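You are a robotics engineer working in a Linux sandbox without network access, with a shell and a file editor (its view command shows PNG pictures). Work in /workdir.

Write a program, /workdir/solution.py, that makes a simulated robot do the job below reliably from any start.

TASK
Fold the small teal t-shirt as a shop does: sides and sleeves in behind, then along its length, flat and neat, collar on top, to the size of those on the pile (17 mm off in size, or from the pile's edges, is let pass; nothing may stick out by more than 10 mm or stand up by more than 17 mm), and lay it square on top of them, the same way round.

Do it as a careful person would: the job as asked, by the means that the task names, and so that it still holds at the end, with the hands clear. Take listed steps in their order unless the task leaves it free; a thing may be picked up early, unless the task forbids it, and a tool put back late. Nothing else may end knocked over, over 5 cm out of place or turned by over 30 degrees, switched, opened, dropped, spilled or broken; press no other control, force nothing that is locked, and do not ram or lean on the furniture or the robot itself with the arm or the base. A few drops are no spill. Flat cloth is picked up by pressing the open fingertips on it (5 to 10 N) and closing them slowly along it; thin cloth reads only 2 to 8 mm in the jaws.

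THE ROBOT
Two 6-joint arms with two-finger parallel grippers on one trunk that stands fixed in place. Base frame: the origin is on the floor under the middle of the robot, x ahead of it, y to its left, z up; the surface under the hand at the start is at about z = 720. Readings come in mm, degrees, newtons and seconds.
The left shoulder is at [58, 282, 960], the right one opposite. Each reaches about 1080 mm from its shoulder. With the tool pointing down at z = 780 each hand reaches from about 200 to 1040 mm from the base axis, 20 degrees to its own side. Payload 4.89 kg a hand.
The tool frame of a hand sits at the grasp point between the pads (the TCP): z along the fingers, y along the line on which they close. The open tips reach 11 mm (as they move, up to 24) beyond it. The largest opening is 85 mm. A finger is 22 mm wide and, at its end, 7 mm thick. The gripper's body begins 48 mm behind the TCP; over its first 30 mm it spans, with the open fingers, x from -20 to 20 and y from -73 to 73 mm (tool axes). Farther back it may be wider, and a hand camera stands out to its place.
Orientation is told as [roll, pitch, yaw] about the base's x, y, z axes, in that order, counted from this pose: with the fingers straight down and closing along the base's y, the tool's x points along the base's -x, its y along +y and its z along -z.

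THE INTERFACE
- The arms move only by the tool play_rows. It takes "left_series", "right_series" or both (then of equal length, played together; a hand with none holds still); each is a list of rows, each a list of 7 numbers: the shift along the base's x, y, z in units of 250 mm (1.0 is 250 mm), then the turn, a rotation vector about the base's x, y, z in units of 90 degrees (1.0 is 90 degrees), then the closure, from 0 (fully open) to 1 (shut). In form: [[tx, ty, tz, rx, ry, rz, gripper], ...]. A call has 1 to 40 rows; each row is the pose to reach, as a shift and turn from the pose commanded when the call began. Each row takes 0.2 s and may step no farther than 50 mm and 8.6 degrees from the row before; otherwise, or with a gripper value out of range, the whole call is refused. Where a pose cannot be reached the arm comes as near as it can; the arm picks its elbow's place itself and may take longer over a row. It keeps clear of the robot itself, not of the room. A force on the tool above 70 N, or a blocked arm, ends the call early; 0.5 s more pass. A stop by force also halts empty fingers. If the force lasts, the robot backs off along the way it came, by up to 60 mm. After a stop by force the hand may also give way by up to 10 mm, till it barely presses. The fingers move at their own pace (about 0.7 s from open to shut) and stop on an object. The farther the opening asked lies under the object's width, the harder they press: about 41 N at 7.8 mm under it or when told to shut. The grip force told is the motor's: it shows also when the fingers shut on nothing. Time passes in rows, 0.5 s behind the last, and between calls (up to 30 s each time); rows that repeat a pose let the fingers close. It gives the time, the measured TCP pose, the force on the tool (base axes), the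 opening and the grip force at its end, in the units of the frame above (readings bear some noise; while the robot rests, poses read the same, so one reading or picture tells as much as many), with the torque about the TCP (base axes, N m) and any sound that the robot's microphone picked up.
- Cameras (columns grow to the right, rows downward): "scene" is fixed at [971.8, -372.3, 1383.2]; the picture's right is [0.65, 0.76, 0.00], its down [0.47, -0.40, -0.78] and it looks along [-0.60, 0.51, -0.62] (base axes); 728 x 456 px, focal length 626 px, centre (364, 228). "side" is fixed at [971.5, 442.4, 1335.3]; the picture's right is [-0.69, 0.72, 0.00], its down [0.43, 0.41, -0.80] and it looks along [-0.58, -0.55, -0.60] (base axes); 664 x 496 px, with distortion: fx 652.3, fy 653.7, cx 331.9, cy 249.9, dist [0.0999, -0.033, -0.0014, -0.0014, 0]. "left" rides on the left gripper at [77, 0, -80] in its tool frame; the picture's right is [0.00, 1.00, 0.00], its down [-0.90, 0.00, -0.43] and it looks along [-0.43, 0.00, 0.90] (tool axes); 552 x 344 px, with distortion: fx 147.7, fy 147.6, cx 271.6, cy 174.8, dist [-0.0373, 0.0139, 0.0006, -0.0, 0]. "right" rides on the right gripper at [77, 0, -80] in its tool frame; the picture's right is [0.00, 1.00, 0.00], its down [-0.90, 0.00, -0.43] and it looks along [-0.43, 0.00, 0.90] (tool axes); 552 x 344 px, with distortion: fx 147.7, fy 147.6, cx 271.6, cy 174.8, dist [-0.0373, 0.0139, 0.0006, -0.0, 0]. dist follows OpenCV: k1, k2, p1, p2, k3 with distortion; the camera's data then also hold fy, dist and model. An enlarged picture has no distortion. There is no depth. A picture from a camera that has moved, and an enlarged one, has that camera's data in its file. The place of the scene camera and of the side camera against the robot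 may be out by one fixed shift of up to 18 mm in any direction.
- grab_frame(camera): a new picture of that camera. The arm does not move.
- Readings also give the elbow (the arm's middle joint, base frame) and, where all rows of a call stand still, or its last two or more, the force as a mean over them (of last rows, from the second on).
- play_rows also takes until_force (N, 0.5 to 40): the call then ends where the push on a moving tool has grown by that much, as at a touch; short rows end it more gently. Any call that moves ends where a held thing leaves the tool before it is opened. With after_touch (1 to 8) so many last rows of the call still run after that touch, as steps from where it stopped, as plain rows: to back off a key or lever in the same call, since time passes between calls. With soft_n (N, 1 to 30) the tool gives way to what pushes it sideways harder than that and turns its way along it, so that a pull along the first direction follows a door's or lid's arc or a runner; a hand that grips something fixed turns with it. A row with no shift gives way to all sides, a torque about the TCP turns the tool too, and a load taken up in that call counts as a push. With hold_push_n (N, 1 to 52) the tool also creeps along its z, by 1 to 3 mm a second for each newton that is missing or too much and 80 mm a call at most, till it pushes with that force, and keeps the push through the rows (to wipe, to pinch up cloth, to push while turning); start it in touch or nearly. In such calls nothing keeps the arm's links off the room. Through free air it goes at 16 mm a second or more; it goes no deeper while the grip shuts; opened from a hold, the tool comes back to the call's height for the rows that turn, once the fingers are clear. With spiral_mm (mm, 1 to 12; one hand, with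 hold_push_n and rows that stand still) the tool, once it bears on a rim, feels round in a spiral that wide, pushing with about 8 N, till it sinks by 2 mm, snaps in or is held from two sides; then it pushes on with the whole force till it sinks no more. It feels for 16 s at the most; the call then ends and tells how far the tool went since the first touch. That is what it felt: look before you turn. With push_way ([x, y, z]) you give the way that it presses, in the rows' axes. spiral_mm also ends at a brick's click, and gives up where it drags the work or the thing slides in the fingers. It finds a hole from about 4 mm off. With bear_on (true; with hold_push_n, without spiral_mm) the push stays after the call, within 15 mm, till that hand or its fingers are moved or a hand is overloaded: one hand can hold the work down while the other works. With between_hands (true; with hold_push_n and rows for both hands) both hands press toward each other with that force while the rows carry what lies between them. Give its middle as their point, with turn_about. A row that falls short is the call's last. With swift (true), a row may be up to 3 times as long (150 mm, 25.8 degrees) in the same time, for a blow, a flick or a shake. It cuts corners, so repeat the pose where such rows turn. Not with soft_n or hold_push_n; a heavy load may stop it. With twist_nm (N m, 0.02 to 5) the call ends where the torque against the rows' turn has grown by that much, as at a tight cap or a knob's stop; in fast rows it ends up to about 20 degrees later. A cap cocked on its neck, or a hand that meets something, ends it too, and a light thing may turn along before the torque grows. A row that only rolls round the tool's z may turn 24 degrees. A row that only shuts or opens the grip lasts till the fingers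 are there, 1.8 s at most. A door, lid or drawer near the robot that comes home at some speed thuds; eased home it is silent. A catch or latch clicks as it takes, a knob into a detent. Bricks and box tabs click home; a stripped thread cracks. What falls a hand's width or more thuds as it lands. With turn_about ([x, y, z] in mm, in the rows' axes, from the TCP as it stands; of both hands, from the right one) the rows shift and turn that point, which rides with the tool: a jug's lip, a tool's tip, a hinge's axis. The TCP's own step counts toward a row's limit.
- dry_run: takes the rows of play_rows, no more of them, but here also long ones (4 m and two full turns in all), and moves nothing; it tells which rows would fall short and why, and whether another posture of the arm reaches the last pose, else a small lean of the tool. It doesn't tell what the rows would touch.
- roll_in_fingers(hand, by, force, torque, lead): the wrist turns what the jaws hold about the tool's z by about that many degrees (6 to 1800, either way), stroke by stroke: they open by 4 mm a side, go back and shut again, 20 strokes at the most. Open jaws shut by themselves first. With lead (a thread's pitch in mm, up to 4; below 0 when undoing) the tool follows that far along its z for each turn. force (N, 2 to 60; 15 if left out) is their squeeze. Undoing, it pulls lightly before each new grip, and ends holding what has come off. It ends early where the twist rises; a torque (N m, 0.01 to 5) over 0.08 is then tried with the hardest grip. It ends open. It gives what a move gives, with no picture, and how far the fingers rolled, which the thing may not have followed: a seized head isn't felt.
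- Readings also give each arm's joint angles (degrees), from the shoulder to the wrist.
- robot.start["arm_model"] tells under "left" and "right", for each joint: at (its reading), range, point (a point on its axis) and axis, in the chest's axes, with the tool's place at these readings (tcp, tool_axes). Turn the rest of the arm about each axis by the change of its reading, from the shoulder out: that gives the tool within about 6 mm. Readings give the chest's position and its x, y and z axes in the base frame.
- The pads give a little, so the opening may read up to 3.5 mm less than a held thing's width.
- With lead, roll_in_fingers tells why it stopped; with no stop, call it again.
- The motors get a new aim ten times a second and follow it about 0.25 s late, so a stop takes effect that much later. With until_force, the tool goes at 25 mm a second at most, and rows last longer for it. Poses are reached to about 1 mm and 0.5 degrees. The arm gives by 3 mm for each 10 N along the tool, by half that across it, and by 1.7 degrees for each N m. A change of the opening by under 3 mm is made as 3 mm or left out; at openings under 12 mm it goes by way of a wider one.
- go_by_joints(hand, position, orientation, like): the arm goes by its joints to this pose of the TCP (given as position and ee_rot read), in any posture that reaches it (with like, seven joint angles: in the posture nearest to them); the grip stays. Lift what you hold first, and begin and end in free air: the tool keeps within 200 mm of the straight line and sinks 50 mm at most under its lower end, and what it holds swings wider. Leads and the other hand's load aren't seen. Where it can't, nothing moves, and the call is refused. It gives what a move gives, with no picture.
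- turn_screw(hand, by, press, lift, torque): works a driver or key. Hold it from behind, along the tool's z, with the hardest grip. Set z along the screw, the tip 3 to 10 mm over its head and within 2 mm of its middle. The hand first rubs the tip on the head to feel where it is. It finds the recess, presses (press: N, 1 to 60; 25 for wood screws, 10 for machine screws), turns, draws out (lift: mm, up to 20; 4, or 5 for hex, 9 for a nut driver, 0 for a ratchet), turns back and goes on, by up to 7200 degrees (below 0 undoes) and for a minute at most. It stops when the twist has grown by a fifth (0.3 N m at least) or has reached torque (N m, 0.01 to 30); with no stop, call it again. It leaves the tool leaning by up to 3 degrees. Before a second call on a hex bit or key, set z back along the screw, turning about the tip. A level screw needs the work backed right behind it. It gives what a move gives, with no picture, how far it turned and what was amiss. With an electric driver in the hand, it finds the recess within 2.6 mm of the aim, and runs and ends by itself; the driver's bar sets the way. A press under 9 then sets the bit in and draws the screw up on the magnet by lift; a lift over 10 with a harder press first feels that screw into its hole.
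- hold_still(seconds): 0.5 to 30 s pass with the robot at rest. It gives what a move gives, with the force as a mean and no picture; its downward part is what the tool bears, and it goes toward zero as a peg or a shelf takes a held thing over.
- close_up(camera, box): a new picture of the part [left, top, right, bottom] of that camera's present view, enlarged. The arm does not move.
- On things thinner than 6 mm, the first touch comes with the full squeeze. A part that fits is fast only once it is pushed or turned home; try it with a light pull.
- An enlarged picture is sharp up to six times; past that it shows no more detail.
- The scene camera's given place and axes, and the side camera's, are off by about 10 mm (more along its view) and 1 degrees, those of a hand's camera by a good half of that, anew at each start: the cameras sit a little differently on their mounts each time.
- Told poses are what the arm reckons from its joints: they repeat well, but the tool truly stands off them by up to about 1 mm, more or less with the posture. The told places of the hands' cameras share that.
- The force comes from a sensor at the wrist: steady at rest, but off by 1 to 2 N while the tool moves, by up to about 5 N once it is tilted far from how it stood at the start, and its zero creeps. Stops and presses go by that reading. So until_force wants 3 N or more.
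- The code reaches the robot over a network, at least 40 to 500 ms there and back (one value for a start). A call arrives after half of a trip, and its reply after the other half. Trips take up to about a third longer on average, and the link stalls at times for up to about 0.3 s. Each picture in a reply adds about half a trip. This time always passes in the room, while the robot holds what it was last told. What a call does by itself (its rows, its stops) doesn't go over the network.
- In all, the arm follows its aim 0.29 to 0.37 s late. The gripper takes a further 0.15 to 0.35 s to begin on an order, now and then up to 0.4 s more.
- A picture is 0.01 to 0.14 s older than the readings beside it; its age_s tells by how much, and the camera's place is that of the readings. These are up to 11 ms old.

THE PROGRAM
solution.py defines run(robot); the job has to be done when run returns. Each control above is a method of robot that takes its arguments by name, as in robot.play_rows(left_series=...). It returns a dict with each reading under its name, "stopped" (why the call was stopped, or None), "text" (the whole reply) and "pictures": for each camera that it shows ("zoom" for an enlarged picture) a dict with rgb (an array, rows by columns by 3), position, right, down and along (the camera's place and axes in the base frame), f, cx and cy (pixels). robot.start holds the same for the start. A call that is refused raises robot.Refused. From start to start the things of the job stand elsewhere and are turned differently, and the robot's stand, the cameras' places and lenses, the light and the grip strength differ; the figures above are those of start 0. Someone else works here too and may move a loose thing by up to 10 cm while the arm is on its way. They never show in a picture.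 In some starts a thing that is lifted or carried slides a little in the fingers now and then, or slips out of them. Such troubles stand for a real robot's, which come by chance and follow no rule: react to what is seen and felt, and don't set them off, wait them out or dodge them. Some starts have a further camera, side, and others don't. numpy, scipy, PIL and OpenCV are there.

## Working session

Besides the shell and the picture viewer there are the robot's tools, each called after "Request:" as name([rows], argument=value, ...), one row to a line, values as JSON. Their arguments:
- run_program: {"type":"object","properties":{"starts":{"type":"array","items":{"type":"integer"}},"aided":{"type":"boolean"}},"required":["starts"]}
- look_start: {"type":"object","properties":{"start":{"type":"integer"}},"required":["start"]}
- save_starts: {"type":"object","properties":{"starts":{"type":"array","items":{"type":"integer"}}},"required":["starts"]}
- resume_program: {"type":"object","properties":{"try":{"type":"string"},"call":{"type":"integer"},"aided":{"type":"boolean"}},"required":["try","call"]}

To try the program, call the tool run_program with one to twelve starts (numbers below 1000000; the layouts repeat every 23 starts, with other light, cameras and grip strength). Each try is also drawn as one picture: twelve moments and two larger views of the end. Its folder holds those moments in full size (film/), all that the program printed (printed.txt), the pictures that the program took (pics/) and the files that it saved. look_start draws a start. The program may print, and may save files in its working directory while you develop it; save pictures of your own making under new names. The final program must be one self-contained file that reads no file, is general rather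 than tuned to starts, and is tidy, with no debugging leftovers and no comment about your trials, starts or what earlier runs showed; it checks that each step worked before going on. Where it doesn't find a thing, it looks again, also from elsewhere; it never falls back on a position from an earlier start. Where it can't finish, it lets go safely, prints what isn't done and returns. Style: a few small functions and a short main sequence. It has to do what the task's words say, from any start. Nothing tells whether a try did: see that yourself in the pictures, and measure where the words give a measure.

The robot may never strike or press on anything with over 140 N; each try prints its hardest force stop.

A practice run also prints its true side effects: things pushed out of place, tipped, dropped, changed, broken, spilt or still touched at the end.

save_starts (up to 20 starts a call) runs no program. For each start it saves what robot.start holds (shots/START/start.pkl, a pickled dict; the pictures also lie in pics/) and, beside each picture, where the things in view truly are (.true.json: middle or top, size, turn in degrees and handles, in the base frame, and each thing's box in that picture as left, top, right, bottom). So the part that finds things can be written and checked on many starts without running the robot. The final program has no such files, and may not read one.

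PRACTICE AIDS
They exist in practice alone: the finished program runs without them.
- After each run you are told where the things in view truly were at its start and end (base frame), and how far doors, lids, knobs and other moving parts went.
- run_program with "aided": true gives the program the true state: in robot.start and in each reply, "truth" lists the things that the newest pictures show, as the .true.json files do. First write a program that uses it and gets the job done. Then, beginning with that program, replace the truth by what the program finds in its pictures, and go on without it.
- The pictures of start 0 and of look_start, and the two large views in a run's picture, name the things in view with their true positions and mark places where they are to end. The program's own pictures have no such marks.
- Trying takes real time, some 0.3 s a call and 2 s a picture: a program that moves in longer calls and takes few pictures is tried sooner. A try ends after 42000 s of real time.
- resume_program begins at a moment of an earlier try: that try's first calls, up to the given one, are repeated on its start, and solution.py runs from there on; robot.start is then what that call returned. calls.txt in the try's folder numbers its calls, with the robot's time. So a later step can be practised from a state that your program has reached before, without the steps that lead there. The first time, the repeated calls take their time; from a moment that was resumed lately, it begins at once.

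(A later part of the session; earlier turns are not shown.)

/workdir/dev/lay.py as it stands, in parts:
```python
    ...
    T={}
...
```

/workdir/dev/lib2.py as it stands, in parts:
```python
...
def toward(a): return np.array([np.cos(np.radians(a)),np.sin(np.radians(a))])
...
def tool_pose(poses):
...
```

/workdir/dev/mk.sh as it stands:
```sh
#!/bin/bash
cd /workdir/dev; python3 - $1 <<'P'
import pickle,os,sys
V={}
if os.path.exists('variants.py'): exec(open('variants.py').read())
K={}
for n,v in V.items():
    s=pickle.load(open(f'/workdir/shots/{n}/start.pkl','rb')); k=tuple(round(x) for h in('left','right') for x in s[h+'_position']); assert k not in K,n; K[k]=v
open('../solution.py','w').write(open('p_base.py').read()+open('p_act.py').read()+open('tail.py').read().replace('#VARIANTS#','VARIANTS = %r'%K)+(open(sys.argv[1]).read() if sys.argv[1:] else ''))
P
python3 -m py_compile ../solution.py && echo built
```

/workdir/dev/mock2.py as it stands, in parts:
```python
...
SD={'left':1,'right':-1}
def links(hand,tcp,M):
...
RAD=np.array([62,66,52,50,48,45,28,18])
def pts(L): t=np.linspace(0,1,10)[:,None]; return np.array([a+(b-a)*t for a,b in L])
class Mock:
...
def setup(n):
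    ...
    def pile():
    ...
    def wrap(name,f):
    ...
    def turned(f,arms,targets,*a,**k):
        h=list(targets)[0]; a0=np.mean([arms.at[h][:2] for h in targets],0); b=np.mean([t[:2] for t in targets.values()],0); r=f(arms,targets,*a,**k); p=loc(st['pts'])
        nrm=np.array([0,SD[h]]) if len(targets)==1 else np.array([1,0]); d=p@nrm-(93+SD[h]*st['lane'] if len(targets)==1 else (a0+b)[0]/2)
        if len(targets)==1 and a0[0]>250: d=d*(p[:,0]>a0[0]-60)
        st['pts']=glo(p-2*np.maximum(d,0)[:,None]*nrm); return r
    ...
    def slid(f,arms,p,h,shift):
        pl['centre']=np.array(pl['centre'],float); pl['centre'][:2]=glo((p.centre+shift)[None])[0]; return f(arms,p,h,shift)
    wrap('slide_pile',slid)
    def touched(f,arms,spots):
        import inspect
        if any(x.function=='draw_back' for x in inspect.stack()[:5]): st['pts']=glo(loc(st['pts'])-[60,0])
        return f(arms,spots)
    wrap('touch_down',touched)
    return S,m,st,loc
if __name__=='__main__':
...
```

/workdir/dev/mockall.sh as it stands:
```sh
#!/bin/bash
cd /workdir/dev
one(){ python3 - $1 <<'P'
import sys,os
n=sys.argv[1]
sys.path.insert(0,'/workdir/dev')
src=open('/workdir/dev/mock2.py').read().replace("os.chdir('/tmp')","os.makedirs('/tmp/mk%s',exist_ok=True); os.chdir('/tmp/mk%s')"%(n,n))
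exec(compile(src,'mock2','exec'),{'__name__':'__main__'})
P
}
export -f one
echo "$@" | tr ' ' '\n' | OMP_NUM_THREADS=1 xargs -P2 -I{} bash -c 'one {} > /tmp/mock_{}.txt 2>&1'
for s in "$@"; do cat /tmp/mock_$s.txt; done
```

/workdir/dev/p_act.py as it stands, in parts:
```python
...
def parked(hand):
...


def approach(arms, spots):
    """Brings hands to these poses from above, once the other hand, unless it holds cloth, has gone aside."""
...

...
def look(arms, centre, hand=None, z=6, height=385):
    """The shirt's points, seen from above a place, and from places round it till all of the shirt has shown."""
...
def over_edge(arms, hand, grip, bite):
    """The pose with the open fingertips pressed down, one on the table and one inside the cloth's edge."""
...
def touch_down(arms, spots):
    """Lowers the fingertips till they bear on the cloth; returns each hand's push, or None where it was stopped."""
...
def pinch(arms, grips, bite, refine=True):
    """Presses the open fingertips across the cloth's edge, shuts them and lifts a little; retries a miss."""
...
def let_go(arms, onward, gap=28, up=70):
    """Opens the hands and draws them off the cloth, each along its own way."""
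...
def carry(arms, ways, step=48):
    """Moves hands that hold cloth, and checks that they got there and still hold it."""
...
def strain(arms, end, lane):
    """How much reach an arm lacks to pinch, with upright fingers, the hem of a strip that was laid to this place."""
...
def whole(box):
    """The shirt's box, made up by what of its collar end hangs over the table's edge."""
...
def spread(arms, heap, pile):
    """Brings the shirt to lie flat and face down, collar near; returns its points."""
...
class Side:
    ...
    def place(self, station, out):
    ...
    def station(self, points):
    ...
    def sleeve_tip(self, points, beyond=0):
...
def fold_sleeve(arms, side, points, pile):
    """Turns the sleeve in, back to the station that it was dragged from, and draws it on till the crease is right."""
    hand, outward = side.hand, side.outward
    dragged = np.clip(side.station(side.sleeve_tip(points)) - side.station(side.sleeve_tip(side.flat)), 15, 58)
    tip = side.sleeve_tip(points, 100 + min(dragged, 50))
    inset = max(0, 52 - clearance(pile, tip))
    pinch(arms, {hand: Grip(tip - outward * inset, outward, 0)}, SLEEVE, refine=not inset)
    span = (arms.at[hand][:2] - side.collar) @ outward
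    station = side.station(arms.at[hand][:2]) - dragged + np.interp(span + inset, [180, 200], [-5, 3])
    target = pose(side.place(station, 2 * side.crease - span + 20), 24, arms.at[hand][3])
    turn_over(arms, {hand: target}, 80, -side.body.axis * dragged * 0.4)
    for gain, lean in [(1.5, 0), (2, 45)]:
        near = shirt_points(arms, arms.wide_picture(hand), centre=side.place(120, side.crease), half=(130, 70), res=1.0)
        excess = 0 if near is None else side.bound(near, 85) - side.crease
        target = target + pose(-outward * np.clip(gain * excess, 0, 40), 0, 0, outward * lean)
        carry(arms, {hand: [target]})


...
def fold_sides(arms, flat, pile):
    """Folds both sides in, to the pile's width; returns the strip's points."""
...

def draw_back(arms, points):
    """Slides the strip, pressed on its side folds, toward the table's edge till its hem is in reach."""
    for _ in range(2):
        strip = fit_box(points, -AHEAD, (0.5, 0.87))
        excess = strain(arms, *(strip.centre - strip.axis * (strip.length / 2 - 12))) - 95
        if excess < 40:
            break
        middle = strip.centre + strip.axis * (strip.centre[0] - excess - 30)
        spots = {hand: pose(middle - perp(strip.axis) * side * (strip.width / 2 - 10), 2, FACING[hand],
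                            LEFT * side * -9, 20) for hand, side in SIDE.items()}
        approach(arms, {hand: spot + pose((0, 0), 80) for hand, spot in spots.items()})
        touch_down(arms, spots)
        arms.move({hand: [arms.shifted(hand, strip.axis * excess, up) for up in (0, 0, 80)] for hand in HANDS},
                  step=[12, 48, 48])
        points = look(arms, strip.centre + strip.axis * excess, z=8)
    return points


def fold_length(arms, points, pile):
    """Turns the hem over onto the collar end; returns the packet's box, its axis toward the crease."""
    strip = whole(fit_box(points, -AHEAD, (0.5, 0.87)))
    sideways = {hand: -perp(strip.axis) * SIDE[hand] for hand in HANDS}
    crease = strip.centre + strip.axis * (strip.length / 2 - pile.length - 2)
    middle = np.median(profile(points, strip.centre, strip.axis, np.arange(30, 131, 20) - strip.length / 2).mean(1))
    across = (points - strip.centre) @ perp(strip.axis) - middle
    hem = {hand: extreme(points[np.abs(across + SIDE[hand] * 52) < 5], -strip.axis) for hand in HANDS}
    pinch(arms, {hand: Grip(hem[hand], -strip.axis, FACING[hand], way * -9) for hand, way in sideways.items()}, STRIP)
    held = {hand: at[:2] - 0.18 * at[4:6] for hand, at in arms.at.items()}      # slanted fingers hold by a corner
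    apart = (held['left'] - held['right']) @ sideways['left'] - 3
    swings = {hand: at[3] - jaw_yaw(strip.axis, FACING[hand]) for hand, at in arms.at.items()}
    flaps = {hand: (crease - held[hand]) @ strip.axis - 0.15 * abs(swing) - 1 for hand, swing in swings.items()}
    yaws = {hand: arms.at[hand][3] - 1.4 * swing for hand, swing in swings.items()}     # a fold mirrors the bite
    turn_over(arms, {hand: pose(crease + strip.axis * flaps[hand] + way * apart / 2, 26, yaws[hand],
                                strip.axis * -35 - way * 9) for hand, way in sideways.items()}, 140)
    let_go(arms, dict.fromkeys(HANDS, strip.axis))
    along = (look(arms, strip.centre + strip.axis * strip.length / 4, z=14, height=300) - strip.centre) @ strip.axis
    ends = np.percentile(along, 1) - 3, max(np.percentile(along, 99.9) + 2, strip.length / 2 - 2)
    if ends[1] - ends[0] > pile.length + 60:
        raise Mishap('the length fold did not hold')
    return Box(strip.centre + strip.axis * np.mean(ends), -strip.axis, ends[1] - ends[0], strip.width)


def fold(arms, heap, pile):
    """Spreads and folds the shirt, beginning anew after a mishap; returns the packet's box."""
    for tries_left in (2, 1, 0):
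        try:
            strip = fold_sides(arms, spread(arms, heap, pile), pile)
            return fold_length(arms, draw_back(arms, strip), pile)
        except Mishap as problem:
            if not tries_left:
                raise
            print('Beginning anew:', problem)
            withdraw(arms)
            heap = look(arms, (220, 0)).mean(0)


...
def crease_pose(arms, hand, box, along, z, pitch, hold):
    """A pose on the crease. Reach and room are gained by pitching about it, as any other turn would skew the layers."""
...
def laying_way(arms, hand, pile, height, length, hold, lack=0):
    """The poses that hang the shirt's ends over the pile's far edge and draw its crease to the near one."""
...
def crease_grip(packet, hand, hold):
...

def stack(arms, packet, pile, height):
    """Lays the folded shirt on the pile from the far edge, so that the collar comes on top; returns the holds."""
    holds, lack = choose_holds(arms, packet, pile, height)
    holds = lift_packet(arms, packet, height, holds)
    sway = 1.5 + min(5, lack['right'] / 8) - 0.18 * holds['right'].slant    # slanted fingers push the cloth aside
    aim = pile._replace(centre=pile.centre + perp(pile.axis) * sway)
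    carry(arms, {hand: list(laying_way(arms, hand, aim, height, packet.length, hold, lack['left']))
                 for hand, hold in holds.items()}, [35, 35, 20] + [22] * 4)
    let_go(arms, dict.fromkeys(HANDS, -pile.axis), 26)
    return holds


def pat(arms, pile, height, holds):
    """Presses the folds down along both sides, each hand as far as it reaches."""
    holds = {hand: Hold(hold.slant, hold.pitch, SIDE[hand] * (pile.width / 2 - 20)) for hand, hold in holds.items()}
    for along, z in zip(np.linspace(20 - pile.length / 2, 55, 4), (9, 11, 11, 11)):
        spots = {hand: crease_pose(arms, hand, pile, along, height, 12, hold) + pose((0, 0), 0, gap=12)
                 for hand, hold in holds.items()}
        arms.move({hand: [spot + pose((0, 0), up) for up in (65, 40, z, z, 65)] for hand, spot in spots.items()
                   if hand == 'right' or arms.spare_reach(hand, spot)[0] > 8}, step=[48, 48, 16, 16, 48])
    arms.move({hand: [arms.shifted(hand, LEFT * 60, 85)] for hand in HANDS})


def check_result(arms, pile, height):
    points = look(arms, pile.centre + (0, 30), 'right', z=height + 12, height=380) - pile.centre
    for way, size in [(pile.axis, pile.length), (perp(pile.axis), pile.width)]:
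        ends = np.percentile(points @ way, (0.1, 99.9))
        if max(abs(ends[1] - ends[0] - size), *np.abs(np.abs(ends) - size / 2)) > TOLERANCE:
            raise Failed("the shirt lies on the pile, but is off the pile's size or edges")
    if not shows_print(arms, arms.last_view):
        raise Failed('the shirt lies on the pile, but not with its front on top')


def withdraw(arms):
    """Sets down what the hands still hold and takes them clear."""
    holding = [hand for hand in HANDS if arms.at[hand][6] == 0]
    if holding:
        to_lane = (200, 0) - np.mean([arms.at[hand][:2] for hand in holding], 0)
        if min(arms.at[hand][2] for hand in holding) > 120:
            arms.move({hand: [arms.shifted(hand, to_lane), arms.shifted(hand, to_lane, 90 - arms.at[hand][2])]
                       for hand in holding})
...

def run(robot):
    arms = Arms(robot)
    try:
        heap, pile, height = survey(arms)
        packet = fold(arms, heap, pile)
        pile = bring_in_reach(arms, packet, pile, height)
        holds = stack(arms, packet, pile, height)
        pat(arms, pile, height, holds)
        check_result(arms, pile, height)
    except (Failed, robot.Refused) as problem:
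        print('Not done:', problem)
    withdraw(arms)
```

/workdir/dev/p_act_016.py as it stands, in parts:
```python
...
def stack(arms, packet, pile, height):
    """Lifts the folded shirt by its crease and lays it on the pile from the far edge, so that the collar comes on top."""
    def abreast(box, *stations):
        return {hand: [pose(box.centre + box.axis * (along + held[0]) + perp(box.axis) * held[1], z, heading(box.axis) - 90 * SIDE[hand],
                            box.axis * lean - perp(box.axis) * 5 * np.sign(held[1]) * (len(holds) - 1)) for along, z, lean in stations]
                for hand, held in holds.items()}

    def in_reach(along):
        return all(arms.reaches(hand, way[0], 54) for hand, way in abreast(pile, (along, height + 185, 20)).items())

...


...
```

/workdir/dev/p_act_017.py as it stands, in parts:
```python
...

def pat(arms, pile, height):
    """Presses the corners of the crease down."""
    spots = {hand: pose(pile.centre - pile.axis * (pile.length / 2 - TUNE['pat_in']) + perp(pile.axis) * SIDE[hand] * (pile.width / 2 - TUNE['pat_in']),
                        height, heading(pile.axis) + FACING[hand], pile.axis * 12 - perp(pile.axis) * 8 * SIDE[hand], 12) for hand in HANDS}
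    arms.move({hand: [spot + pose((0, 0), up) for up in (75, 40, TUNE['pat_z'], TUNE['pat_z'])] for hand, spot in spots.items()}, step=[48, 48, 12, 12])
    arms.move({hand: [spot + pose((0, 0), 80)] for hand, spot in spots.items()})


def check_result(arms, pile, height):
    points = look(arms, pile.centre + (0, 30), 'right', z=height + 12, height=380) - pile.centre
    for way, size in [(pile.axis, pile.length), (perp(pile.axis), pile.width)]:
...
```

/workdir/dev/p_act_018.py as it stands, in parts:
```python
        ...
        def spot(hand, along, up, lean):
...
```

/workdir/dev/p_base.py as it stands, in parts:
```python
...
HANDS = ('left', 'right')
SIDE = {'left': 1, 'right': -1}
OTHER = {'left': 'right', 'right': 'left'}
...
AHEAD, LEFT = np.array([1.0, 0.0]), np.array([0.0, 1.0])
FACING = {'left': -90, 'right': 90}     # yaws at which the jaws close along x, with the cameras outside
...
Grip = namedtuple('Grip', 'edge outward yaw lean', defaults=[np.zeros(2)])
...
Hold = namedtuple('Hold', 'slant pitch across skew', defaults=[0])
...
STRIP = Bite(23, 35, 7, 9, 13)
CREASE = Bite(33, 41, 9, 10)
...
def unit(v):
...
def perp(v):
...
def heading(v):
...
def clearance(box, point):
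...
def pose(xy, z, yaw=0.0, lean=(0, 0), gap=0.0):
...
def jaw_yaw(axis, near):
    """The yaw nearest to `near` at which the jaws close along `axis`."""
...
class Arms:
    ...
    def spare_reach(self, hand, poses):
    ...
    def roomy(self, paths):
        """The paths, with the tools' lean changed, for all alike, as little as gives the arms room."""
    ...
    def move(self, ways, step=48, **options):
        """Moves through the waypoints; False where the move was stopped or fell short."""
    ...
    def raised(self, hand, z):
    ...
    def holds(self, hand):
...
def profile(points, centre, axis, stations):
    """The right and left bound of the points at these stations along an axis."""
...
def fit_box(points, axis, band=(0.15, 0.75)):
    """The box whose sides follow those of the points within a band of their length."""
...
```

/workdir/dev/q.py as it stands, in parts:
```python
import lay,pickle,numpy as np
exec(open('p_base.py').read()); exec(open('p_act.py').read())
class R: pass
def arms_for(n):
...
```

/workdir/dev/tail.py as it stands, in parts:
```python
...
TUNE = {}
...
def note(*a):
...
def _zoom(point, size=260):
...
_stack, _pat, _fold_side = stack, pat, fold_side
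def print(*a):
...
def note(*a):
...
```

View /workdir/dev/v.png

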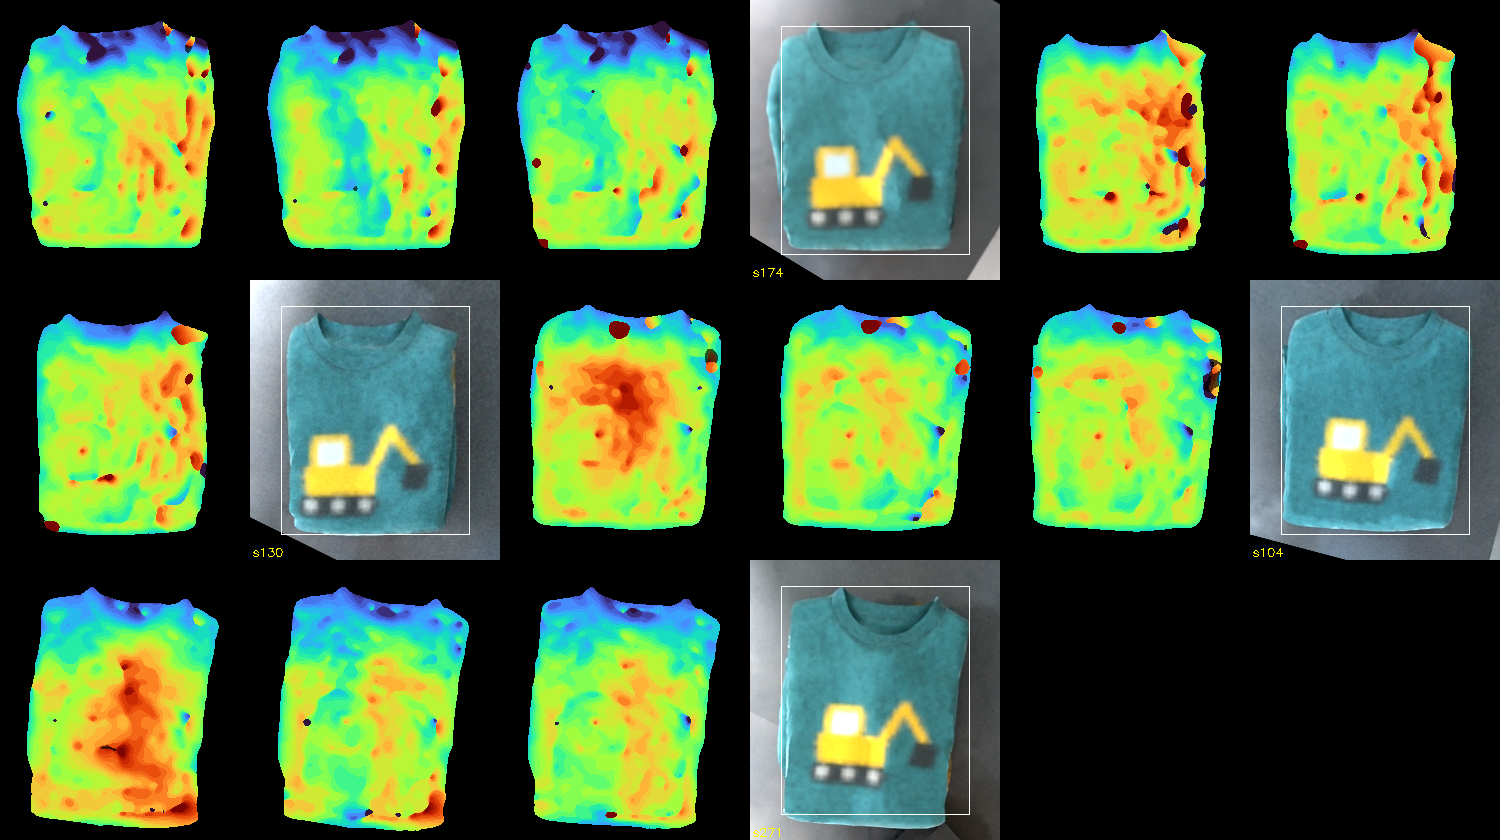

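```bash
cd /workdir/dev; grep -h KEY ../runs/028_start{225,248,271,124,147}/log.txt; python3 - <<'E'
s=open('p_act.py').read()
def rep(a,b):
    global s
    assert s.count(a)==1,a
    s=s.replace(a,b)
rep('''side.station(side.sleeve_tip(side.flat)), 15, 58)''','''side.station(side.sleeve_tip(side.flat)), 15, 65)''')
rep('''    station = side.station(arms.at[hand][:2]) - dragged + np.interp(span + inset, [180, 200], [-5, 3])
''','''    station = side.station(arms.at[hand][:2]) - dragged - 6
''')
i=s.index('def draw_back('); j=s.index('def fold_length(')
s=s[:i]+'''def swing_round(arms, strip):
    """Presses on both ends of the strip and slides it round till it lies square to the robot; returns its axis."""
    axis = perp(unit(arms.base['left'] - arms.base['right']))
    centre = np.array([205, -64 * axis[1]])
    far = max(HANDS, key=lambda hand: arms.spare_reach(hand, pose(strip.centre - strip.axis * 170, 0))[0])
    ways = {far: [], OTHER[far]: []}
    for share in np.linspace(0, 1, 5):
        middle, way = strip.centre + (centre - strip.centre) * share, unit(strip.axis + (axis - strip.axis) * share)
        for hand, along, z in [(far, -170, 3), (OTHER[far], 140, 6)]:
            ways[hand].append(pose(middle + way * along, z, heading(-way), gap=47))
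    approach(arms, {hand: way[0] + pose((0, 0), 80) for hand, way in ways.items()})
    if touch_down(arms, {hand: way[0] for hand, way in ways.items()}):
        arms.move({hand: [spot + pose((0, 0), arms.at[hand][2] - spot[2]) for spot in way[1:]]
                   for hand, way in ways.items()}, step=12)
    return strip._replace(centre=centre, axis=axis)


def strip_in_reach(arms, points):
    """The strip's points and box, once its hem is in reach of both hands."""
    strip = whole(fit_box(points, -AHEAD, (0.5, 0.87)))
    if strain(arms, *(strip.centre - strip.axis * (strip.length / 2 - 12))) > 135:
        strip = swing_round(arms, strip)
        points = look(arms, strip.centre, z=8)
        strip = fit_box(points, strip.axis, (0.5, 0.87))
    return points, strip


'''+s[j:]
rep('''def fold_length(arms, points, pile):
    """Turns the hem over onto the collar end; returns the packet's box, its axis toward the crease."""
    strip = whole(fit_box(points, -AHEAD, (0.5, 0.87)))
    sideways = {hand: -perp(strip.axis) * SIDE[hand] for hand in HANDS}
''','''def fold_length(arms, points, strip, pile):
    """Turns the hem over onto the collar end; returns the packet's box, its axis toward the crease."""
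    sideways = {hand: -perp(strip.axis) * SIDE[hand] for hand in HANDS}
    square = {hand: heading(-strip.axis) + FACING[hand] for hand in HANDS}
''')
rep('''Grip(hem[hand], -strip.axis, FACING[hand], way * -9)''','''Grip(hem[hand], -strip.axis, square[hand], way * -9)''')
rep('''at[3] - jaw_yaw(strip.axis, FACING[hand]) for hand''','''at[3] - square[hand] for hand''')
rep('''    if ends[1] - ends[0] > pile.length + 60:''','''    if abs(ends[1] - ends[0] - pile.length) > 60:''')
rep('''            strip = fold_sides(arms, spread(arms, heap, pile), pile)
            return fold_length(arms, draw_back(arms, strip), pile)
''','''            points = fold_sides(arms, spread(arms, heap, pile), pile)
            return fold_length(arms, *strip_in_reach(arms, points), pile)
''')
rep('''so that the collar comes on top; returns the holds."""''','''so that the collar comes on top."""''')
rep('''    let_go(arms, dict.fromkeys(HANDS, -pile.axis), 26)
    return holds
''','''    let_go(arms, dict.fromkeys(HANDS, -pile.axis), 26)
''')
i=s.index('def pat('); j=s.index('def check_result(')
s=s[:i]+'''def pat(arms, pile, height):
    """Presses the shirt flat, spot by spot: along its middle first, then along its sides."""
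    for across, z in [(-25, 7), (25, 7), (-75, 5), (75, 5)]:
        spots = [pose(pile.centre + pile.axis * along + perp(pile.axis) * across, height, heading(pile.axis) + 90, gap=45)
                 for along in (-74, -46, 32, 60)]
        approach(arms, {'right': spots[0] + pose((0, 0), 55)})
        arms.move({'right': [spot + pose((0, 0), up) for spot in spots for up in (48, z, z, 48)]}, [48, 22, 48, 48] * 4)


'''+s[j:]
rep('''        holds = stack(arms, packet, pile, height)
        pat(arms, pile, height, holds)
''','''        stack(arms, packet, pile, height)
        pat(arms, pile, height)
''')
open('p_act.py','w').write(s)
E
awk 'length>120{print FILENAME": "FNR}' p_base.py p_act.py
```

```text
KEY (560, -22, 1005, 482, -587, 1056) {}
KEY (560, -18, 1057, 542, -562, 1043) {}
KEY (474, -36, 1000, 483, -599, 1032) {}
KEY (642, 461, 1044, 555, -78, 1007) {}
KEY (595, 477, 1012, 552, -97, 1051) {}
p_act.py: 600
```

```bash
cd /workdir/dev; python3 - <<'E'
s=open('p_act.py').read()
def rep(a,b):
    global s
    assert s.count(a)==1,a
    s=s.replace(a,b)
i=s.index('def swing_round('); j=s.index('def fold_length(')
s=s[:i]+'''def swing_round(arms, strip, goal):
    """Presses on both ends of the strip and slides it round to another place."""
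    far = max(HANDS, key=lambda hand: arms.spare_reach(hand, pose(strip.centre - strip.axis * 170, 0))[0])
    ways = {hand: [] for hand in HANDS}
    for share in np.linspace(0, 1, 5):
        middle, axis = (1 - share) * np.array(strip[:2]) + share * np.array(goal[:2])
        for hand, along, z in [(far, -170, 3), (OTHER[far], 140, 6)]:
            ways[hand].append(pose(middle + unit(axis) * along, z, heading(-axis), gap=47))
    approach(arms, {hand: way[0] + pose((0, 0), 80) for hand, way in ways.items()})
    if touch_down(arms, {hand: way[0] for hand, way in ways.items()}):
        arms.move({hand: [arms.at[hand] + spot - way[0] for spot in way[1:]] for hand, way in ways.items()}, step=12)


def strip_in_reach(arms, points):
    """The strip's points and box, once it lies square to the robot, so that both hands reach its hem."""
    strip = whole(fit_box(points, -AHEAD, (0.5, 0.87)))
    backward = perp(unit(arms.base['left'] - arms.base['right']))
    if abs(backward[1]) < 0.4:
        return points, strip
    goal = strip._replace(centre=np.array([205, -64 * backward[1]]), axis=backward)
    swing_round(arms, strip, goal)
    points = look(arms, goal.centre, z=8)
    return points, fit_box(points, backward, (0.5, 0.87))


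'''+s[j:]
rep('''    for across, z in [(-25, 7), (25, 7), (-75, 5), (75, 5)]:
        spots = [pose(pile.centre + pile.axis * along + perp(pile.axis) * across, height, heading(pile.axis) + 90, gap=45)
''','''    yaw = heading(pile.axis) + FACING['right']
    for across, z in [(-25, 7), (25, 7), (-75, 5), (75, 5)]:
        spots = [pose(pile.centre + pile.axis * along + perp(pile.axis) * across, height, yaw, gap=45)
''')
open('p_act.py','w').write(s)
s=open('tail.py').read()
i=s.index('def stack(arms'); j=s.index('def run(robot)')
s=s[:i]+'''def stack(arms, packet, pile, height):
    note('   = packet', packet, pile, height)
    if not TUNE.get('one'):
        return _stack(arms, packet, pile, height)
    hold = Hold(0, 45, 0)
    pinch(arms, {'right': crease_grip(packet, 'right', hold)}, CREASE, refine=False)
    carry(arms, {'right': [crease_pose(arms, 'right', packet, along, height + up, 0, hold)
                           for along, up in [(80, 70), (30, 190), (30, 260)]]}, 35)
    _zoom(np.r_[arms.at['right'][:2], 200], 200)
    carry(arms, {'right': list(laying_way(arms, 'right', pile, height, packet.length, hold))}, [35, 35, 20] + [22] * 4)
    let_go(arms, {'right': -pile.axis}, 26)


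_in_reach = strip_in_reach


def strip_in_reach(arms, points):
    points, strip = _in_reach(arms, points)
    with np.printoptions(precision=3, suppress=True):
        note('   = strip', strip)
    if TUNE.get('press'):
        stations = np.array([25, 62, 100, 140, 180]) - strip.length / 2
        bounds = profile(points, strip.centre, strip.axis, stations)
        ways = {hand: [pose(strip.centre + strip.axis * along + perp(strip.axis) * (bound[k] + side * 13), 0,
                            heading(-strip.axis) + FACING[hand], perp(strip.axis) * side * 9, 12)
                       for along, bound in zip(stations, bounds)] for k, (hand, side) in enumerate(SIDE.items())}
        approach(arms, {hand: way[0] + pose((0, 0), 70) for hand, way in ways.items()})
        arms.move({hand: [spot + pose((0, 0), up) for spot in way for up in (36, 4, 4, 36)] for hand, way in ways.items()},
                  [48, 18, 48, 48] * 5)
        points = look(arms, strip.centre, z=8)
        strip = whole(fit_box(points, strip.axis, (0.5, 0.87)))
        with np.printoptions(precision=3, suppress=True):
            note('   = strip', strip)
    return points, strip


def pat(arms, pile, height):
    _pat(arms, pile, height)
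    arms.move({h: [arms.raised(h, 200), parked(h)] for h in HANDS})
    _zoom(np.r_[pile.centre, height], 170)


'''+s[j:]
open('tail.py','w').write(s)
s=open('mock2.py').read()
i=s.index("    def touched("); j=s.index("    return S,m,st,loc")
s=s[:i]+'''    def swung(f,arms,strip,goal):
        p=loc(st['pts'])-strip.centre; st['pts']=glo(goal.centre+np.outer(p@strip.axis,goal.axis)+np.outer(p@S.perp(strip.axis),S.perp(goal.axis))); st['axis']=-goal.axis; return f(arms,strip,goal)
    wrap('swing_round',swung)
    if os.environ.get('TUNE'): S.TUNE.update(eval(os.environ['TUNE']))
'''+s[j:]
s=s.replace("else np.array([1,0]); d=p@nrm-(93+SD[h]*st['lane'] if len(targets)==1 else (a0+b)[0]/2)","else st.get('axis',np.array([1,0])); d=p@nrm-(93+SD[h]*st['lane'] if len(targets)==1 else (a0+b)@nrm/2)")
open('mock2.py','w').write(s)
E
awk 'length>120{print FILENAME": "FNR}' p_base.py p_act.py; ./mk.sh; ./mockall.sh 18 3 | cut -c1-200; grep -A40 swing_round /tmp/mk18/log.txt | grep -v -e close_up -e Grip | cut -c1-190 | head -34;  TUNE="dict(press=1)" ./mockall.sh 9 13 7 14 | cut -c1-200; TUNE="dict(one=1)" ./mockall.sh 3 11 | cut -c1-200
```

```text
built
== 18 t 287 calls 159 origin [430. 134.] packet [279. 279.] ['hem_place (410, 0)', 'hold 5 3 0 -26 78 65', 'hold 5 3 0 -26 78 23'] 
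   24 hang_and_lay {'chest right': (16, 10)}
   25 open_up>hang_and_lay {'chest right': (15, 2)}
   31 hang_and_lay {'chest right': (18, 0)}
   40 hang_and_lay {'chest right': (18, 16)}
   41 lay_out>hang_and_lay {'chest right': (14, 1)}
   64 hang_and_lay {'chest right': (15, 6)}
   65 lay_out>hang_and_lay {'chest right': (14, 4)}
   71 hang_and_lay {'chest right': (14, 0)}
   93 fold_sides>fold_side>fold_side>let_go {'arms30': (15, 4)}
   119 strip_in_reach>look>view_from>approach {'arms54': (1, 4), 'arms53': (-15, 5)}
   147 stack>stack>let_go {'arms60': (12, 4)}
   148 pat>pat>approach {'arms60': (12, 0)}
== 3 t 242 calls 134 origin [430.  94.] packet [229. 186.] ['hem_place (450, 0)', 'hold -4 45 0 -14 66 0', 'hold -4 45 0 -14 66 0'] 
116 [5s t=180.4] strip_in_reach>swung>swing_round>approach l[61 0 86 0 0 0] F[0 0 np.int64(0)] w47.0 r[371 0 83 0 0 0] F[0 0 np.int64(0)] w47.0  
117 [5s t=181.9] swung>swing_round>touch_down l[61 0 6 0 0 0] F[0 0 np.int64(5)] w47.0 r[371 0 3 0 0 0] F[0 0 np.int64(5)] w47.0  
   = touch_down {'left': np.int64(5), 'right': np.int64(5)}
118 [5s t=185.6] strip_in_reach>strip_in_reach>swung>swing_round l[106 -54 6 45 0 0] F[0 0 np.int64(5)] w47.0 r[325 165 3 45 0 0] F[0 0 np.int64(5)] w47.0  
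119 [5s t=190.5] strip_in_reach>strip_in_reach>look>view_from>approach l[250 385 300 0 10 2] F[0 0 np.int64(0)] w85.0 r[205 45 385 0 0 0] F[0 0 np.int64(0)] w85.0  
   = strip Box(centre=array([205.   ,  45.255]), axis=array([-0.707, -0.707]), length=np.float64(441.83999999999986), width=np.float64(188.0))
121 [5s t=195.2] fold>fold_length>pinch>approach l[322 231 109 -45 12 -21] F[0 0 np.int64(0)] w35.0 r[386 166 109 135 -11 1] F[0 0 np.int64(0)] w35.0  
124 [5s t=196.7] fold>fold_length>pinch>touch_down l[322 231 -1 -45 11 -21] F[0 0 np.int64(5)] w35.0 r[386 166 -1 135 -11 1] F[0 0 np.int64(5)] w35.0  
   = touch_down {'left': np.int64(5), 'right': np.int64(5)}
125 [5s t=197.8] fold>fold_length>pinch l[312 222 16 -45 11 -21] F[0 0 np.int64(0)] w3 r[377 157 16 135 -11 1] F[0 0 np.int64(0)] w3  
126 [5s t=202.5] turn_over l[44 -49 26 -45 13 -9] F[0 0 np.int64(0)] w3 r[110 -116 26 135 0 4] F[0 0 np.int64(0)] w3  
127 [5s t=204.2] fold>fold_length>let_go l[20 -73 96 -45 13 -9] F[0 0 np.int64(0)] w28.0 r[86 -140 96 135 0 4] F[0 0 np.int64(0)] w28.0  
128 [5s t=211.1] fold>fold_length>look>view_from>approach l[250 385 300 0 10 2] F[0 0 np.int64(0)] w85.0 r[127 -33 300 0 0 0] F[0 0 np.int64(0)] w85.0  
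130 [5s t=214.2] bring_in_reach>look_at_pile>view_from>approach l[250 385 300 0 10 2] F[0 0 np.int64(0)] w85.0 r[286 -314 380 0 0 0] F[0 0 np.int64(0)] w85.0  
   = look_at_pile Box(centre=([ 286.3 , -353.91]), axis=([1.  , 0.02]), length=229, width=189)
   = hold 5 3 0 -26 78 65
132 [6s t=217.1] bring_in_reach>slid>slide_pile>approach l[250 385 300 0 10 2] F[0 0 np.int64(0)] w85.0 r[304 -365 122 1 0 0] F[0 0 np.int64(0)] w85.0  
133 [6s t=217.8] bring_in_reach>slid>slide_pile r[304 -365 87 1 0 0] F[0 0 np.int64(0)] w85.0  
134 [6s t=221.7] bring_in_reach>slid>slide_pile r[304 -365 55 1 0 0] F[0 0 np.int64(0)] w85.0 force 
135 [6s t=224.2] bring_in_reach>slid>slide_pile r[268 -343 55 1 0 0] F[0 0 np.int64(0)] w85.0  
136 [6s t=225.1] bring_in_reach>slid>slide_pile r[268 -343 115 1 0 0] F[0 0 np.int64(0)] w85.0  
137 [6s t=228.0] slide_pile>look_at_pile>view_from>approach l[250 385 300 0 10 2] F[0 0 np.int64(0)] w85.0 r[250 -292 380 0 0 0] F[0 0 np.int64(0)] w85.0  
   = look_at_pile Box(centre=([ 250.4 , -332.12]), axis=([1.  , 0.02]), length=229, width=189)
   = packet Box(centre=array([131.30533126, -28.43983474]), axis=array([0.70710678, 0.70710678]), length=np.float64(229.40000000000023), width=np.float64(188.0)) Box(centre=array([ 250.39678
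   = hold 5 3 0 -26 78 23
139 [7s t=232.7] stack>stack>lift_packet>pinch>approach l[153 95 109 -45 12 -25] F[0 0 np.int64(0)] w41.0 r[248 -1 109 135 -10 -3] F[0 0 np.int64(0)] w41.0  
140 [7s t=234.2] stack>lift_packet>pinch>touch_down l[153 95 -1 -45 12 -25] F[0 0 np.int64(5)] w41.0 r[248 -1 -1 135 -10 -3] F[0 0 np.int64(5)] w41.0  
   = touch_down {'left': np.int64(5), 'right': np.int64(5)}
141 [7s t=235.3] stack>stack>lift_packet>pinch l[153 95 16 -45 12 -25] F[0 0 np.int64(0)] w3 r[248 -1 16 135 -10 -3] F[0 0 np.int64(0)] w3  
142 [7s t=238.0] stack>stack>lift_packet l[102 44 322 -45 18 -18] F[0 0 np.int64(0)] w3 r[197 -52 322 135 -4 4] F[0 0 np.int64(0)] w3  
143 [7s t=246.5] stack>stack l[198 -260 104 -89 1 -26] F[0 0 np.int64(0)] w3 r[201 -396 104 91 -4 5] F[0 0 np.int64(0)] w3  
144 [7s t=247.6] stack>stack l[158 -261 82 -87 -8 -26] F[0 0 np.int64(0)] w3 r[161 -397 82 90 -12 5] F[0 0 np.int64(0)] w3  
147 [7s t=249.1] stack>stack>let_go l[124 -262 152 -87 -8 -29] F[0 0 np.int64(0)] w26.0 r[127 -397 152 90 -12 2] F[0 0 np.int64(0)] w26.0  
148 [7s t=253.8] pat>pat>approach l[250 385 300 0 10 3] F[0 0 np.int64(0)] w85.0 r[177 -358 117 91 -3 0] F[0 0 np.int64(0)] w45.0  
== 9 t 289 calls 146 origin [430. 125.] packet [231. 186.] ['hem_place (390, -90)', 'hold -10 45 23 -24 66 0', 'hold -10 45 6 -20 66 0'] 
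   135 pat>pat {'wall right 1': (13, 22)}
   136 pat>pat>approach {'wall right 1': (15, 0)}
   139 pat>pat {'wall right 1': (11, 36)}
   140 pat>pat {'wall right 1': (11, 4)}
   141 pat>pat>approach {'wall right 1': (10, 1)}
== 13 t 279 calls 145 origin [430. 134.] packet [232. 186.] ['hem_place (390, -90)', 'hold -16 45 21 -26 66 0', 'hold -16 45 9 -26 66 0'] 
   130 stack>stack {'arms53': (13, 32)}
   133 stack>stack>let_go {'arms53': (10, 2)}
   134 pat>pat>approach {'arms53': (10, 0)}
== 7 t 264 calls 137 origin [430. 134.] packet [232. 186.] ['hem_place (410, -10)', 'hold 5 45 0 -14 66 0', 'hold 5 45 0 -14 66 0'] 
== 14 t 258 calls 142 origin [430. 113.] packet [229. 186.] ['hem_place (470, -10)', 'hold -10 45 0 -20 66 0', 'hold -10 45 0 -20 66 0'] 
   118 fold>fold_length>let_go {'chest left': (17, 1)}
   119 fold_length>look>view_from>approach {'chest left': (17, 0)}
   130 stack>stack>let_go {'chest left': (20, 4)}
   131 pat>pat>approach {'chest left': (20, 0)}
== 3 t 239 calls 134 origin [430.  94.] packet [229. 186.] ['hem_place (450, 0)', 'hold -4 45 0 -14 66 0'] 
== 11 t 245 calls 151 origin [430. 134.] packet [229. 186.] ['hem_place (480, 0)', 'hold 5 45 0 -29 78 49'] 
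   121 fold>fold_length>let_go {'chest right': (15, 2)}
   122 fold_length>look>view_from>approach {'chest right': (18, 0)}
```

```bash
cd /workdir/dev; cat > sw.py <<'E'
from q import *
import sys
a,pile,lane=arms_for(int(sys.argv[1]))
for th in range(20,91,5):
  for cx in (10,30,60,100):
    ax=toward(th); lf=perp(ax); Cx=cx+max(0,87*ax[1]-40*ax[0]); Hy=258-87*ax[0]; C=np.array([Cx,Hy-439*ax[1]]); H=C+439*ax
    try: P={h:over_edge(a,h,Grip(H+lf*52*SIDE[h],ax,th+FACING[h],lf*SIDE[h]*-9),STRIP) for h in HANDS}
    except Mishap: continue
    E={h:pose(C+25*ax+lf*52*SIDE[h],26,th+FACING[h],ax*35-lf*SIDE[h]*9) for h in HANDS}
    R=a.roomy({h:np.linspace(E[h],E[h],201) for h in HANDS})
    print(th,cx,'C',C.round(),'mid',((C+H)/2).round(),'pinch swing',round(P['left'][3]-th+90),'slant',round(np.linalg.norm(P['left'][4:6])),' end lean fwd %.0f side %.0f'%(R['left'][-1][4:6]@ax,R['left'][-1][4:6]@lf+9),'pile gap',round(clearance(pile,C-87*lf+40*ax)))
E
python3 sw.py 18
```

```text
20 10 C [10. 26.] mid [216. 101.] pinch swing 60 slant 41  end lean fwd 24 side -12 pile gap 238
20 30 C [30. 26.] mid [236. 101.] pinch swing 75 slant 44  end lean fwd 23 side -5 pile gap 231
25 10 C [11. -6.] mid [209.  86.] pinch swing 45 slant 38  end lean fwd 15 side -7 pile gap 212
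25 30 C [31. -6.] mid [229.  86.] pinch swing 45 slant 47  end lean fwd 16 side -5 pile gap 204
25 60 C [61. -6.] mid [259.  86.] pinch swing 75 slant 48  end lean fwd 24 side -8 pile gap 197
30 10 C [ 19. -37.] mid [209.  73.] pinch swing 30 slant 38  end lean fwd 12 side -11 pile gap 184
30 30 C [ 39. -37.] mid [229.  73.] pinch swing 30 slant 46  end lean fwd 17 side -14 pile gap 177
30 60 C [ 69. -37.] mid [259.  73.] pinch swing 60 slant 45  end lean fwd 18 side -11 pile gap 171
35 10 C [ 27. -65.] mid [207.  61.] pinch swing 15 slant 37  end lean fwd 10 side -15 pile gap 160
35 30 C [ 47. -65.] mid [227.  61.] pinch swing 15 slant 46  end lean fwd 15 side -19 pile gap 153
35 60 C [ 77. -65.] mid [257.  61.] pinch swing 45 slant 41  end lean fwd 14 side -14 pile gap 148
40 10 C [ 35. -91.] mid [203.  50.] pinch swing 0 slant 35  end lean fwd 4 side -13 pile gap 138
40 30 C [ 55. -91.] mid [223.  50.] pinch swing 0 slant 46  end lean fwd 7 side -15 pile gap 133
40 60 C [ 85. -91.] mid [253.  50.] pinch swing 15 slant 46  end lean fwd 8 side -13 pile gap 130
40 100 C [125. -91.] mid [293.  50.] pinch swing 45 slant 47  end lean fwd 10 side -2 pile gap 129
45 10 C [  43. -114.] mid [198.  41.] pinch swing 0 slant 22  end lean fwd -1 side -6 pile gap 120
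45 30 C [  63. -114.] mid [218.  41.] pinch swing 0 slant 30  end lean fwd 1 side -8 pile gap 116
45 60 C [  93. -114.] mid [248.  41.] pinch swing 0 slant 46  end lean fwd 3 side 2 pile gap 114
45 100 C [ 133. -114.] mid [288.  41.] pinch swing 30 slant 43  end lean fwd 10 side -0 pile gap 113
50 10 C [  51. -134.] mid [192.  34.] pinch swing 0 slant 13  end lean fwd -3 side 3 pile gap 105
50 30 C [  71. -134.] mid [212.  34.] pinch swing 0 slant 19  end lean fwd 2 side 11 pile gap 102
50 60 C [ 101. -134.] mid [242.  34.] pinch swing 0 slant 29  end lean fwd 6 side 7 pile gap 102
50 100 C [ 141. -134.] mid [282.  34.] pinch swing 0 slant 46  end lean fwd 12 side 4 pile gap 101
55 10 C [  58. -152.] mid [184.  28.] pinch swing 0 slant 11  end lean fwd -0 side 8 pile gap 94
55 30 C [  78. -152.] mid [204.  28.] pinch swing 0 slant 11  end lean fwd 2 side 6 pile gap 93
55 60 C [ 108. -152.] mid [234.  28.] pinch swing 0 slant 18  end lean fwd 5 side 1 pile gap 92
55 100 C [ 148. -152.] mid [274.  28.] pinch swing 0 slant 31  end lean fwd 8 side -4 pile gap 92
60 10 C [  65. -166.] mid [175.  24.] pinch swing 0 slant 11  end lean fwd -3 side -1 pile gap 87
60 30 C [  85. -166.] mid [195.  24.] pinch swing 0 slant 11  end lean fwd -1 side -4 pile gap 87
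60 60 C [ 115. -166.] mid [225.  24.] pinch swing 0 slant 11  end lean fwd 2 side -2 pile gap 86
60 100 C [ 155. -166.] mid [265.  24.] pinch swing 0 slant 20  end lean fwd 6 side -10 pile gap 85
65 10 C [  72. -177.] mid [165.  22.] pinch swing 0 slant 11  end lean fwd -4 side -8 pile gap 84
65 30 C [  92. -177.] mid [185.  22.] pinch swing 0 slant 11  end lean fwd -4 side -2 pile gap 84
65 60 C [ 122. -177.] mid [215.  22.] pinch swing 0 slant 11  end lean fwd -1 side -7 pile gap 83
65 100 C [ 162. -177.] mid [255.  22.] pinch swing 0 slant 12  end lean fwd 0 side -3 pile gap 83
70 10 C [  78. -184.] mid [153.  22.] pinch swing 0 slant 11  end lean fwd -5 side -12 pile gap 85
70 30 C [  98. -184.] mid [173.  22.] pinch swing 0 slant 11  end lean fwd -4 side -14 pile gap 85
70 60 C [ 128. -184.] mid [203.  22.] pinch swing 0 slant 11  end lean fwd -5 side 5 pile gap 84
70 100 C [ 168. -184.] mid [243.  22.] pinch swing 0 slant 11  end lean fwd -3 side -1 pile gap 83
75 10 C [  84. -189.] mid [140.  23.] pinch swing 0 slant 11  end lean fwd -9 side -9 pile gap 89
75 30 C [ 104. -189.] mid [160.  23.] pinch swing 0 slant 11  end lean fwd -9 side 4 pile gap 88
75 60 C [ 134. -189.] mid [190.  23.] pinch swing 0 slant 11  end lean fwd -8 side -2 pile gap 88
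75 100 C [ 174. -189.] mid [230.  23.] pinch swing 0 slant 11  end lean fwd -5 side -1 pile gap 87
80 10 C [  89. -189.] mid [127.  27.] pinch swing 0 slant 11  end lean fwd -12 side 7 pile gap 96
80 30 C [ 109. -189.] mid [147.  27.] pinch swing 0 slant 11  end lean fwd -9 side 10 pile gap 96
80 60 C [ 139. -189.] mid [177.  27.] pinch swing 0 slant 11  end lean fwd -8 side 5 pile gap 95
80 100 C [ 179. -189.] mid [217.  27.] pinch swing 0 slant 11  end lean fwd -7 side -4 pile gap 94
85 10 C [  93. -187.] mid [112.  32.] pinch swing 0 slant 11  end lean fwd -11 side 11 pile gap 107
85 30 C [ 113. -187.] mid [132.  32.] pinch swing 0 slant 11  end lean fwd -11 side 8 pile gap 106
85 60 C [ 143. -187.] mid [162.  32.] pinch swing 0 slant 11  end lean fwd -10 side 2 pile gap 106
85 100 C [ 183. -187.] mid [202.  32.] pinch swing 0 slant 11  end lean fwd -8 side 5 pile gap 105
90 10 C [  97. -181.] mid [97. 38.] pinch swing 0 slant 11  end lean fwd -10 side 15 pile gap 120
90 30 C [ 117. -181.] mid [117.  38.] pinch swing 0 slant 11  end lean fwd -10 side 9 pile gap 120
90 60 C [ 147. -181.] mid [147.  38.] pinch swing 0 slant 11  end lean fwd -10 side 3 pile gap 119
90 100 C [ 187. -181.] mid [187.  38.] pinch swing 0 slant 11  end lean fwd 0 side 23 pile gap 119
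```

```bash
cd /workdir/dev; cat > lgo.py <<'E'
from q import *
import mock2 as M
a,pile,lane=arms_for(18)
def clr(l,r):
    P={}
    for h,p in (('left',l),('right',r)):
        tcp,turn=tool_pose(np.array([p],float)); P[h]=M.pts(M.links(h,a.turn.apply(tcp[0])+a.origin,(a.turn*turn[0]).as_matrix())[0])
    D=np.linalg.norm(P['left'][:,None,:,None]-P['right'][None,:,None,:],axis=4).min((2,3))-M.RAD[:,None]-M.RAD[None]
    return round(D.min()),np.unravel_index(D.argmin(),D.shape)
L=lambda dx,dy,dz,lx=-9:pose((162+dx,-262+dy),84+dz,-86,(lx,-27)); R=lambda dx,dz,lx=-9:pose((165+dx,-398),81+dz,92,(lx,4))
print('end of lay',clr(L(0,0,0),R(0,0)))
print('blocked at',clr(L(-20,-2,5,-14),R(-25,6,-15)))
print('left alone',clr(L(-26,0,6),R(0,0)),clr(L(-34,0,70),R(0,0)),clr(L(-26,40,70),R(0,0)))
print('both 20, then apart',clr(L(-20,0,6),R(-20,6)),clr(L(-20,40,70),R(-20,70)))
for lx in (-25,-9,0,10): print(lx,clr(L(0,0,0,lx),R(0,0,lx)),clr(L(-26,0,6,lx),R(-26,6,lx)))
E
python3 lgo.py; grep -h -B1 -A2 'stack>let_go' ../runs/02[56]_start{156,133,179,202}/log.txt ../runs/028_start271/log.txt 2>/dev/null| grep -v '  T ' | cut -c1-330
```

```text
end of lay (35, (np.int64(3), np.int64(0)))
blocked at (35, (np.int64(3), np.int64(0)))
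left alone (22, (np.int64(3), np.int64(0))) (15, (np.int64(3), np.int64(0))) (42, (np.int64(6), np.int64(0)))
both 20, then apart (21, (np.int64(3), np.int64(0))) (45, (np.int64(6), np.int64(0)))
-25 (86, (np.int64(3), np.int64(0))) (66, (np.int64(5), np.int64(0)))
-9 (35, (np.int64(3), np.int64(0))) (15, (np.int64(3), np.int64(0)))
0 (6, (np.int64(3), np.int64(0))) (-37, (np.int64(3), np.int64(0)))
10 (-82, (np.int64(2), np.int64(1))) (-90, (np.int64(5), np.int64(0)))
128 [6531s t=291.5] stack>stack>let_go l[143 -266 90 -85 -13 -27] F[0.3 0.5 0.8] w26.4 r[144 -401 106 92 -15 5] F[-0.1 0.0 -1.0] w25.6  ['left hand out of reach, approached as far as the arm can: row 4 (row 4: the arm would meet the other arm; short by 18.0 mm and 1.0 degrees)']
129 [6566s t=293.1] pat>pat l[143 -266 91 -85 -13 -27] F[0.3 0.2 0.8] w12.4 r[150 -405 116 92 -14 4] F[-0.1 -0.2 -1.0] w11.5  ['left hand out of reach, approached as far as the arm can: row 1 (row 1: the arm would meet the other arm; short by 39.0 mm and 3.0 degrees)', 'right hand out of reach, approached as far as the arm can: 
--
133 close_up side stack>stack>_zoom
134 [6929s t=316.7] stack>stack>let_go l[145 -261 95 -87 -13 -26] F[0.1 1.2 2.4] w26.5 r[144 -397 105 91 -16 5] F[-1.2 0.4 -0.6] w26.5  ['left hand out of reach, approached as far as the arm can: row 4 (row 4: the arm would meet the other arm; short by 14.0 mm and 0.0 degrees)']
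135 [6963s t=318.4] pat>pat l[145 -261 97 -87 -13 -26] F[0.0 1.5 2.0] w12.5 r[148 -399 113 91 -15 5] F[-0.2 0.8 -0.5] w11.7  ['left hand out of reach, approached as far as the arm can: row 1 (row 1: the arm would meet the other arm; short by 32.0 mm and 2.0 degrees)', 'right hand out of reach, approached as far as the arm can: r
--
129 close_up side stack>stack>_zoom
130 [6982s t=290.7] stack>stack>let_go l[139 -259 92 -87 -14 -27] F[-0.7 -2.2 -2.1] w26.4 r[137 -392 110 91 -17 5] F[0.4 0.4 1.1] w25.6  ['left hand out of reach, approached as far as the arm can: row 4 (row 4: the arm would meet the other arm; short by 20.0 mm and 0.0 degrees)']
131 [7020s t=292.3] pat>pat l[139 -259 93 -87 -14 -27] F[-0.6 -1.8 -2.0] w12.4 r[158 -403 128 90 -12 5] F[0.5 0.3 1.4] w11.6  ['left hand out of reach, approached as far as the arm can: row 1 (row 1: the arm would meet the other arm; short by 38.0 mm and 4.0 degrees)']
--
128 [6872s t=290.2] stack>stack>let_go l[136 -260 88 -86 -13 -26] F[0.1 -1.0 1.3] w26.5 r[135 -395 109 91 -17 5] F[0.5 0.0 -0.6] w26.0  ['left hand out of reach, approached as far as the arm can: row 4 (row 4: the arm would meet the other arm; short by 24.0 mm and 1.0 degrees)']
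129 [6943s t=291.8] pat>pat l[136 -260 89 -86 -13 -26] F[0.2 -1.2 1.1] w12.5 r[155 -405 127 92 -13 5] F[0.8 0.5 -0.7] w12.0  ['left hand out of reach, approached as far as the arm can: row 1 (row 1: the arm would meet the other arm; short by 39.0 mm and 2.0 degrees)']
--
142 close_up side stack>stack>_zoom
143 [3344s t=342.2] stack>stack>let_go l[142 -264 89 -85 -14 -27] F[-1.4 0.9 0.6] w25.6 r[140 -399 87 92 -15 5] F[0.7 -1.1 -0.2] w25.6  ['left hand out of reach, approached as far as the arm can: row 3 (row 3: the arm would meet the other arm; short by 6.0 mm and 1.0 degrees)']
144 [3372s t=344.0] pat>pat l[142 -263 90 -85 -14 -27] F[-2.0 0.5 0.5] w11.5 r[157 -408 129 91 -12 5] F[-0.1 -0.2 0.0] w12.5  ['left hand out of reach, approached as far as the arm can: row 1 (row 1: the arm would meet the other arm; short by 40.0 mm and 3.0 degrees)']
```

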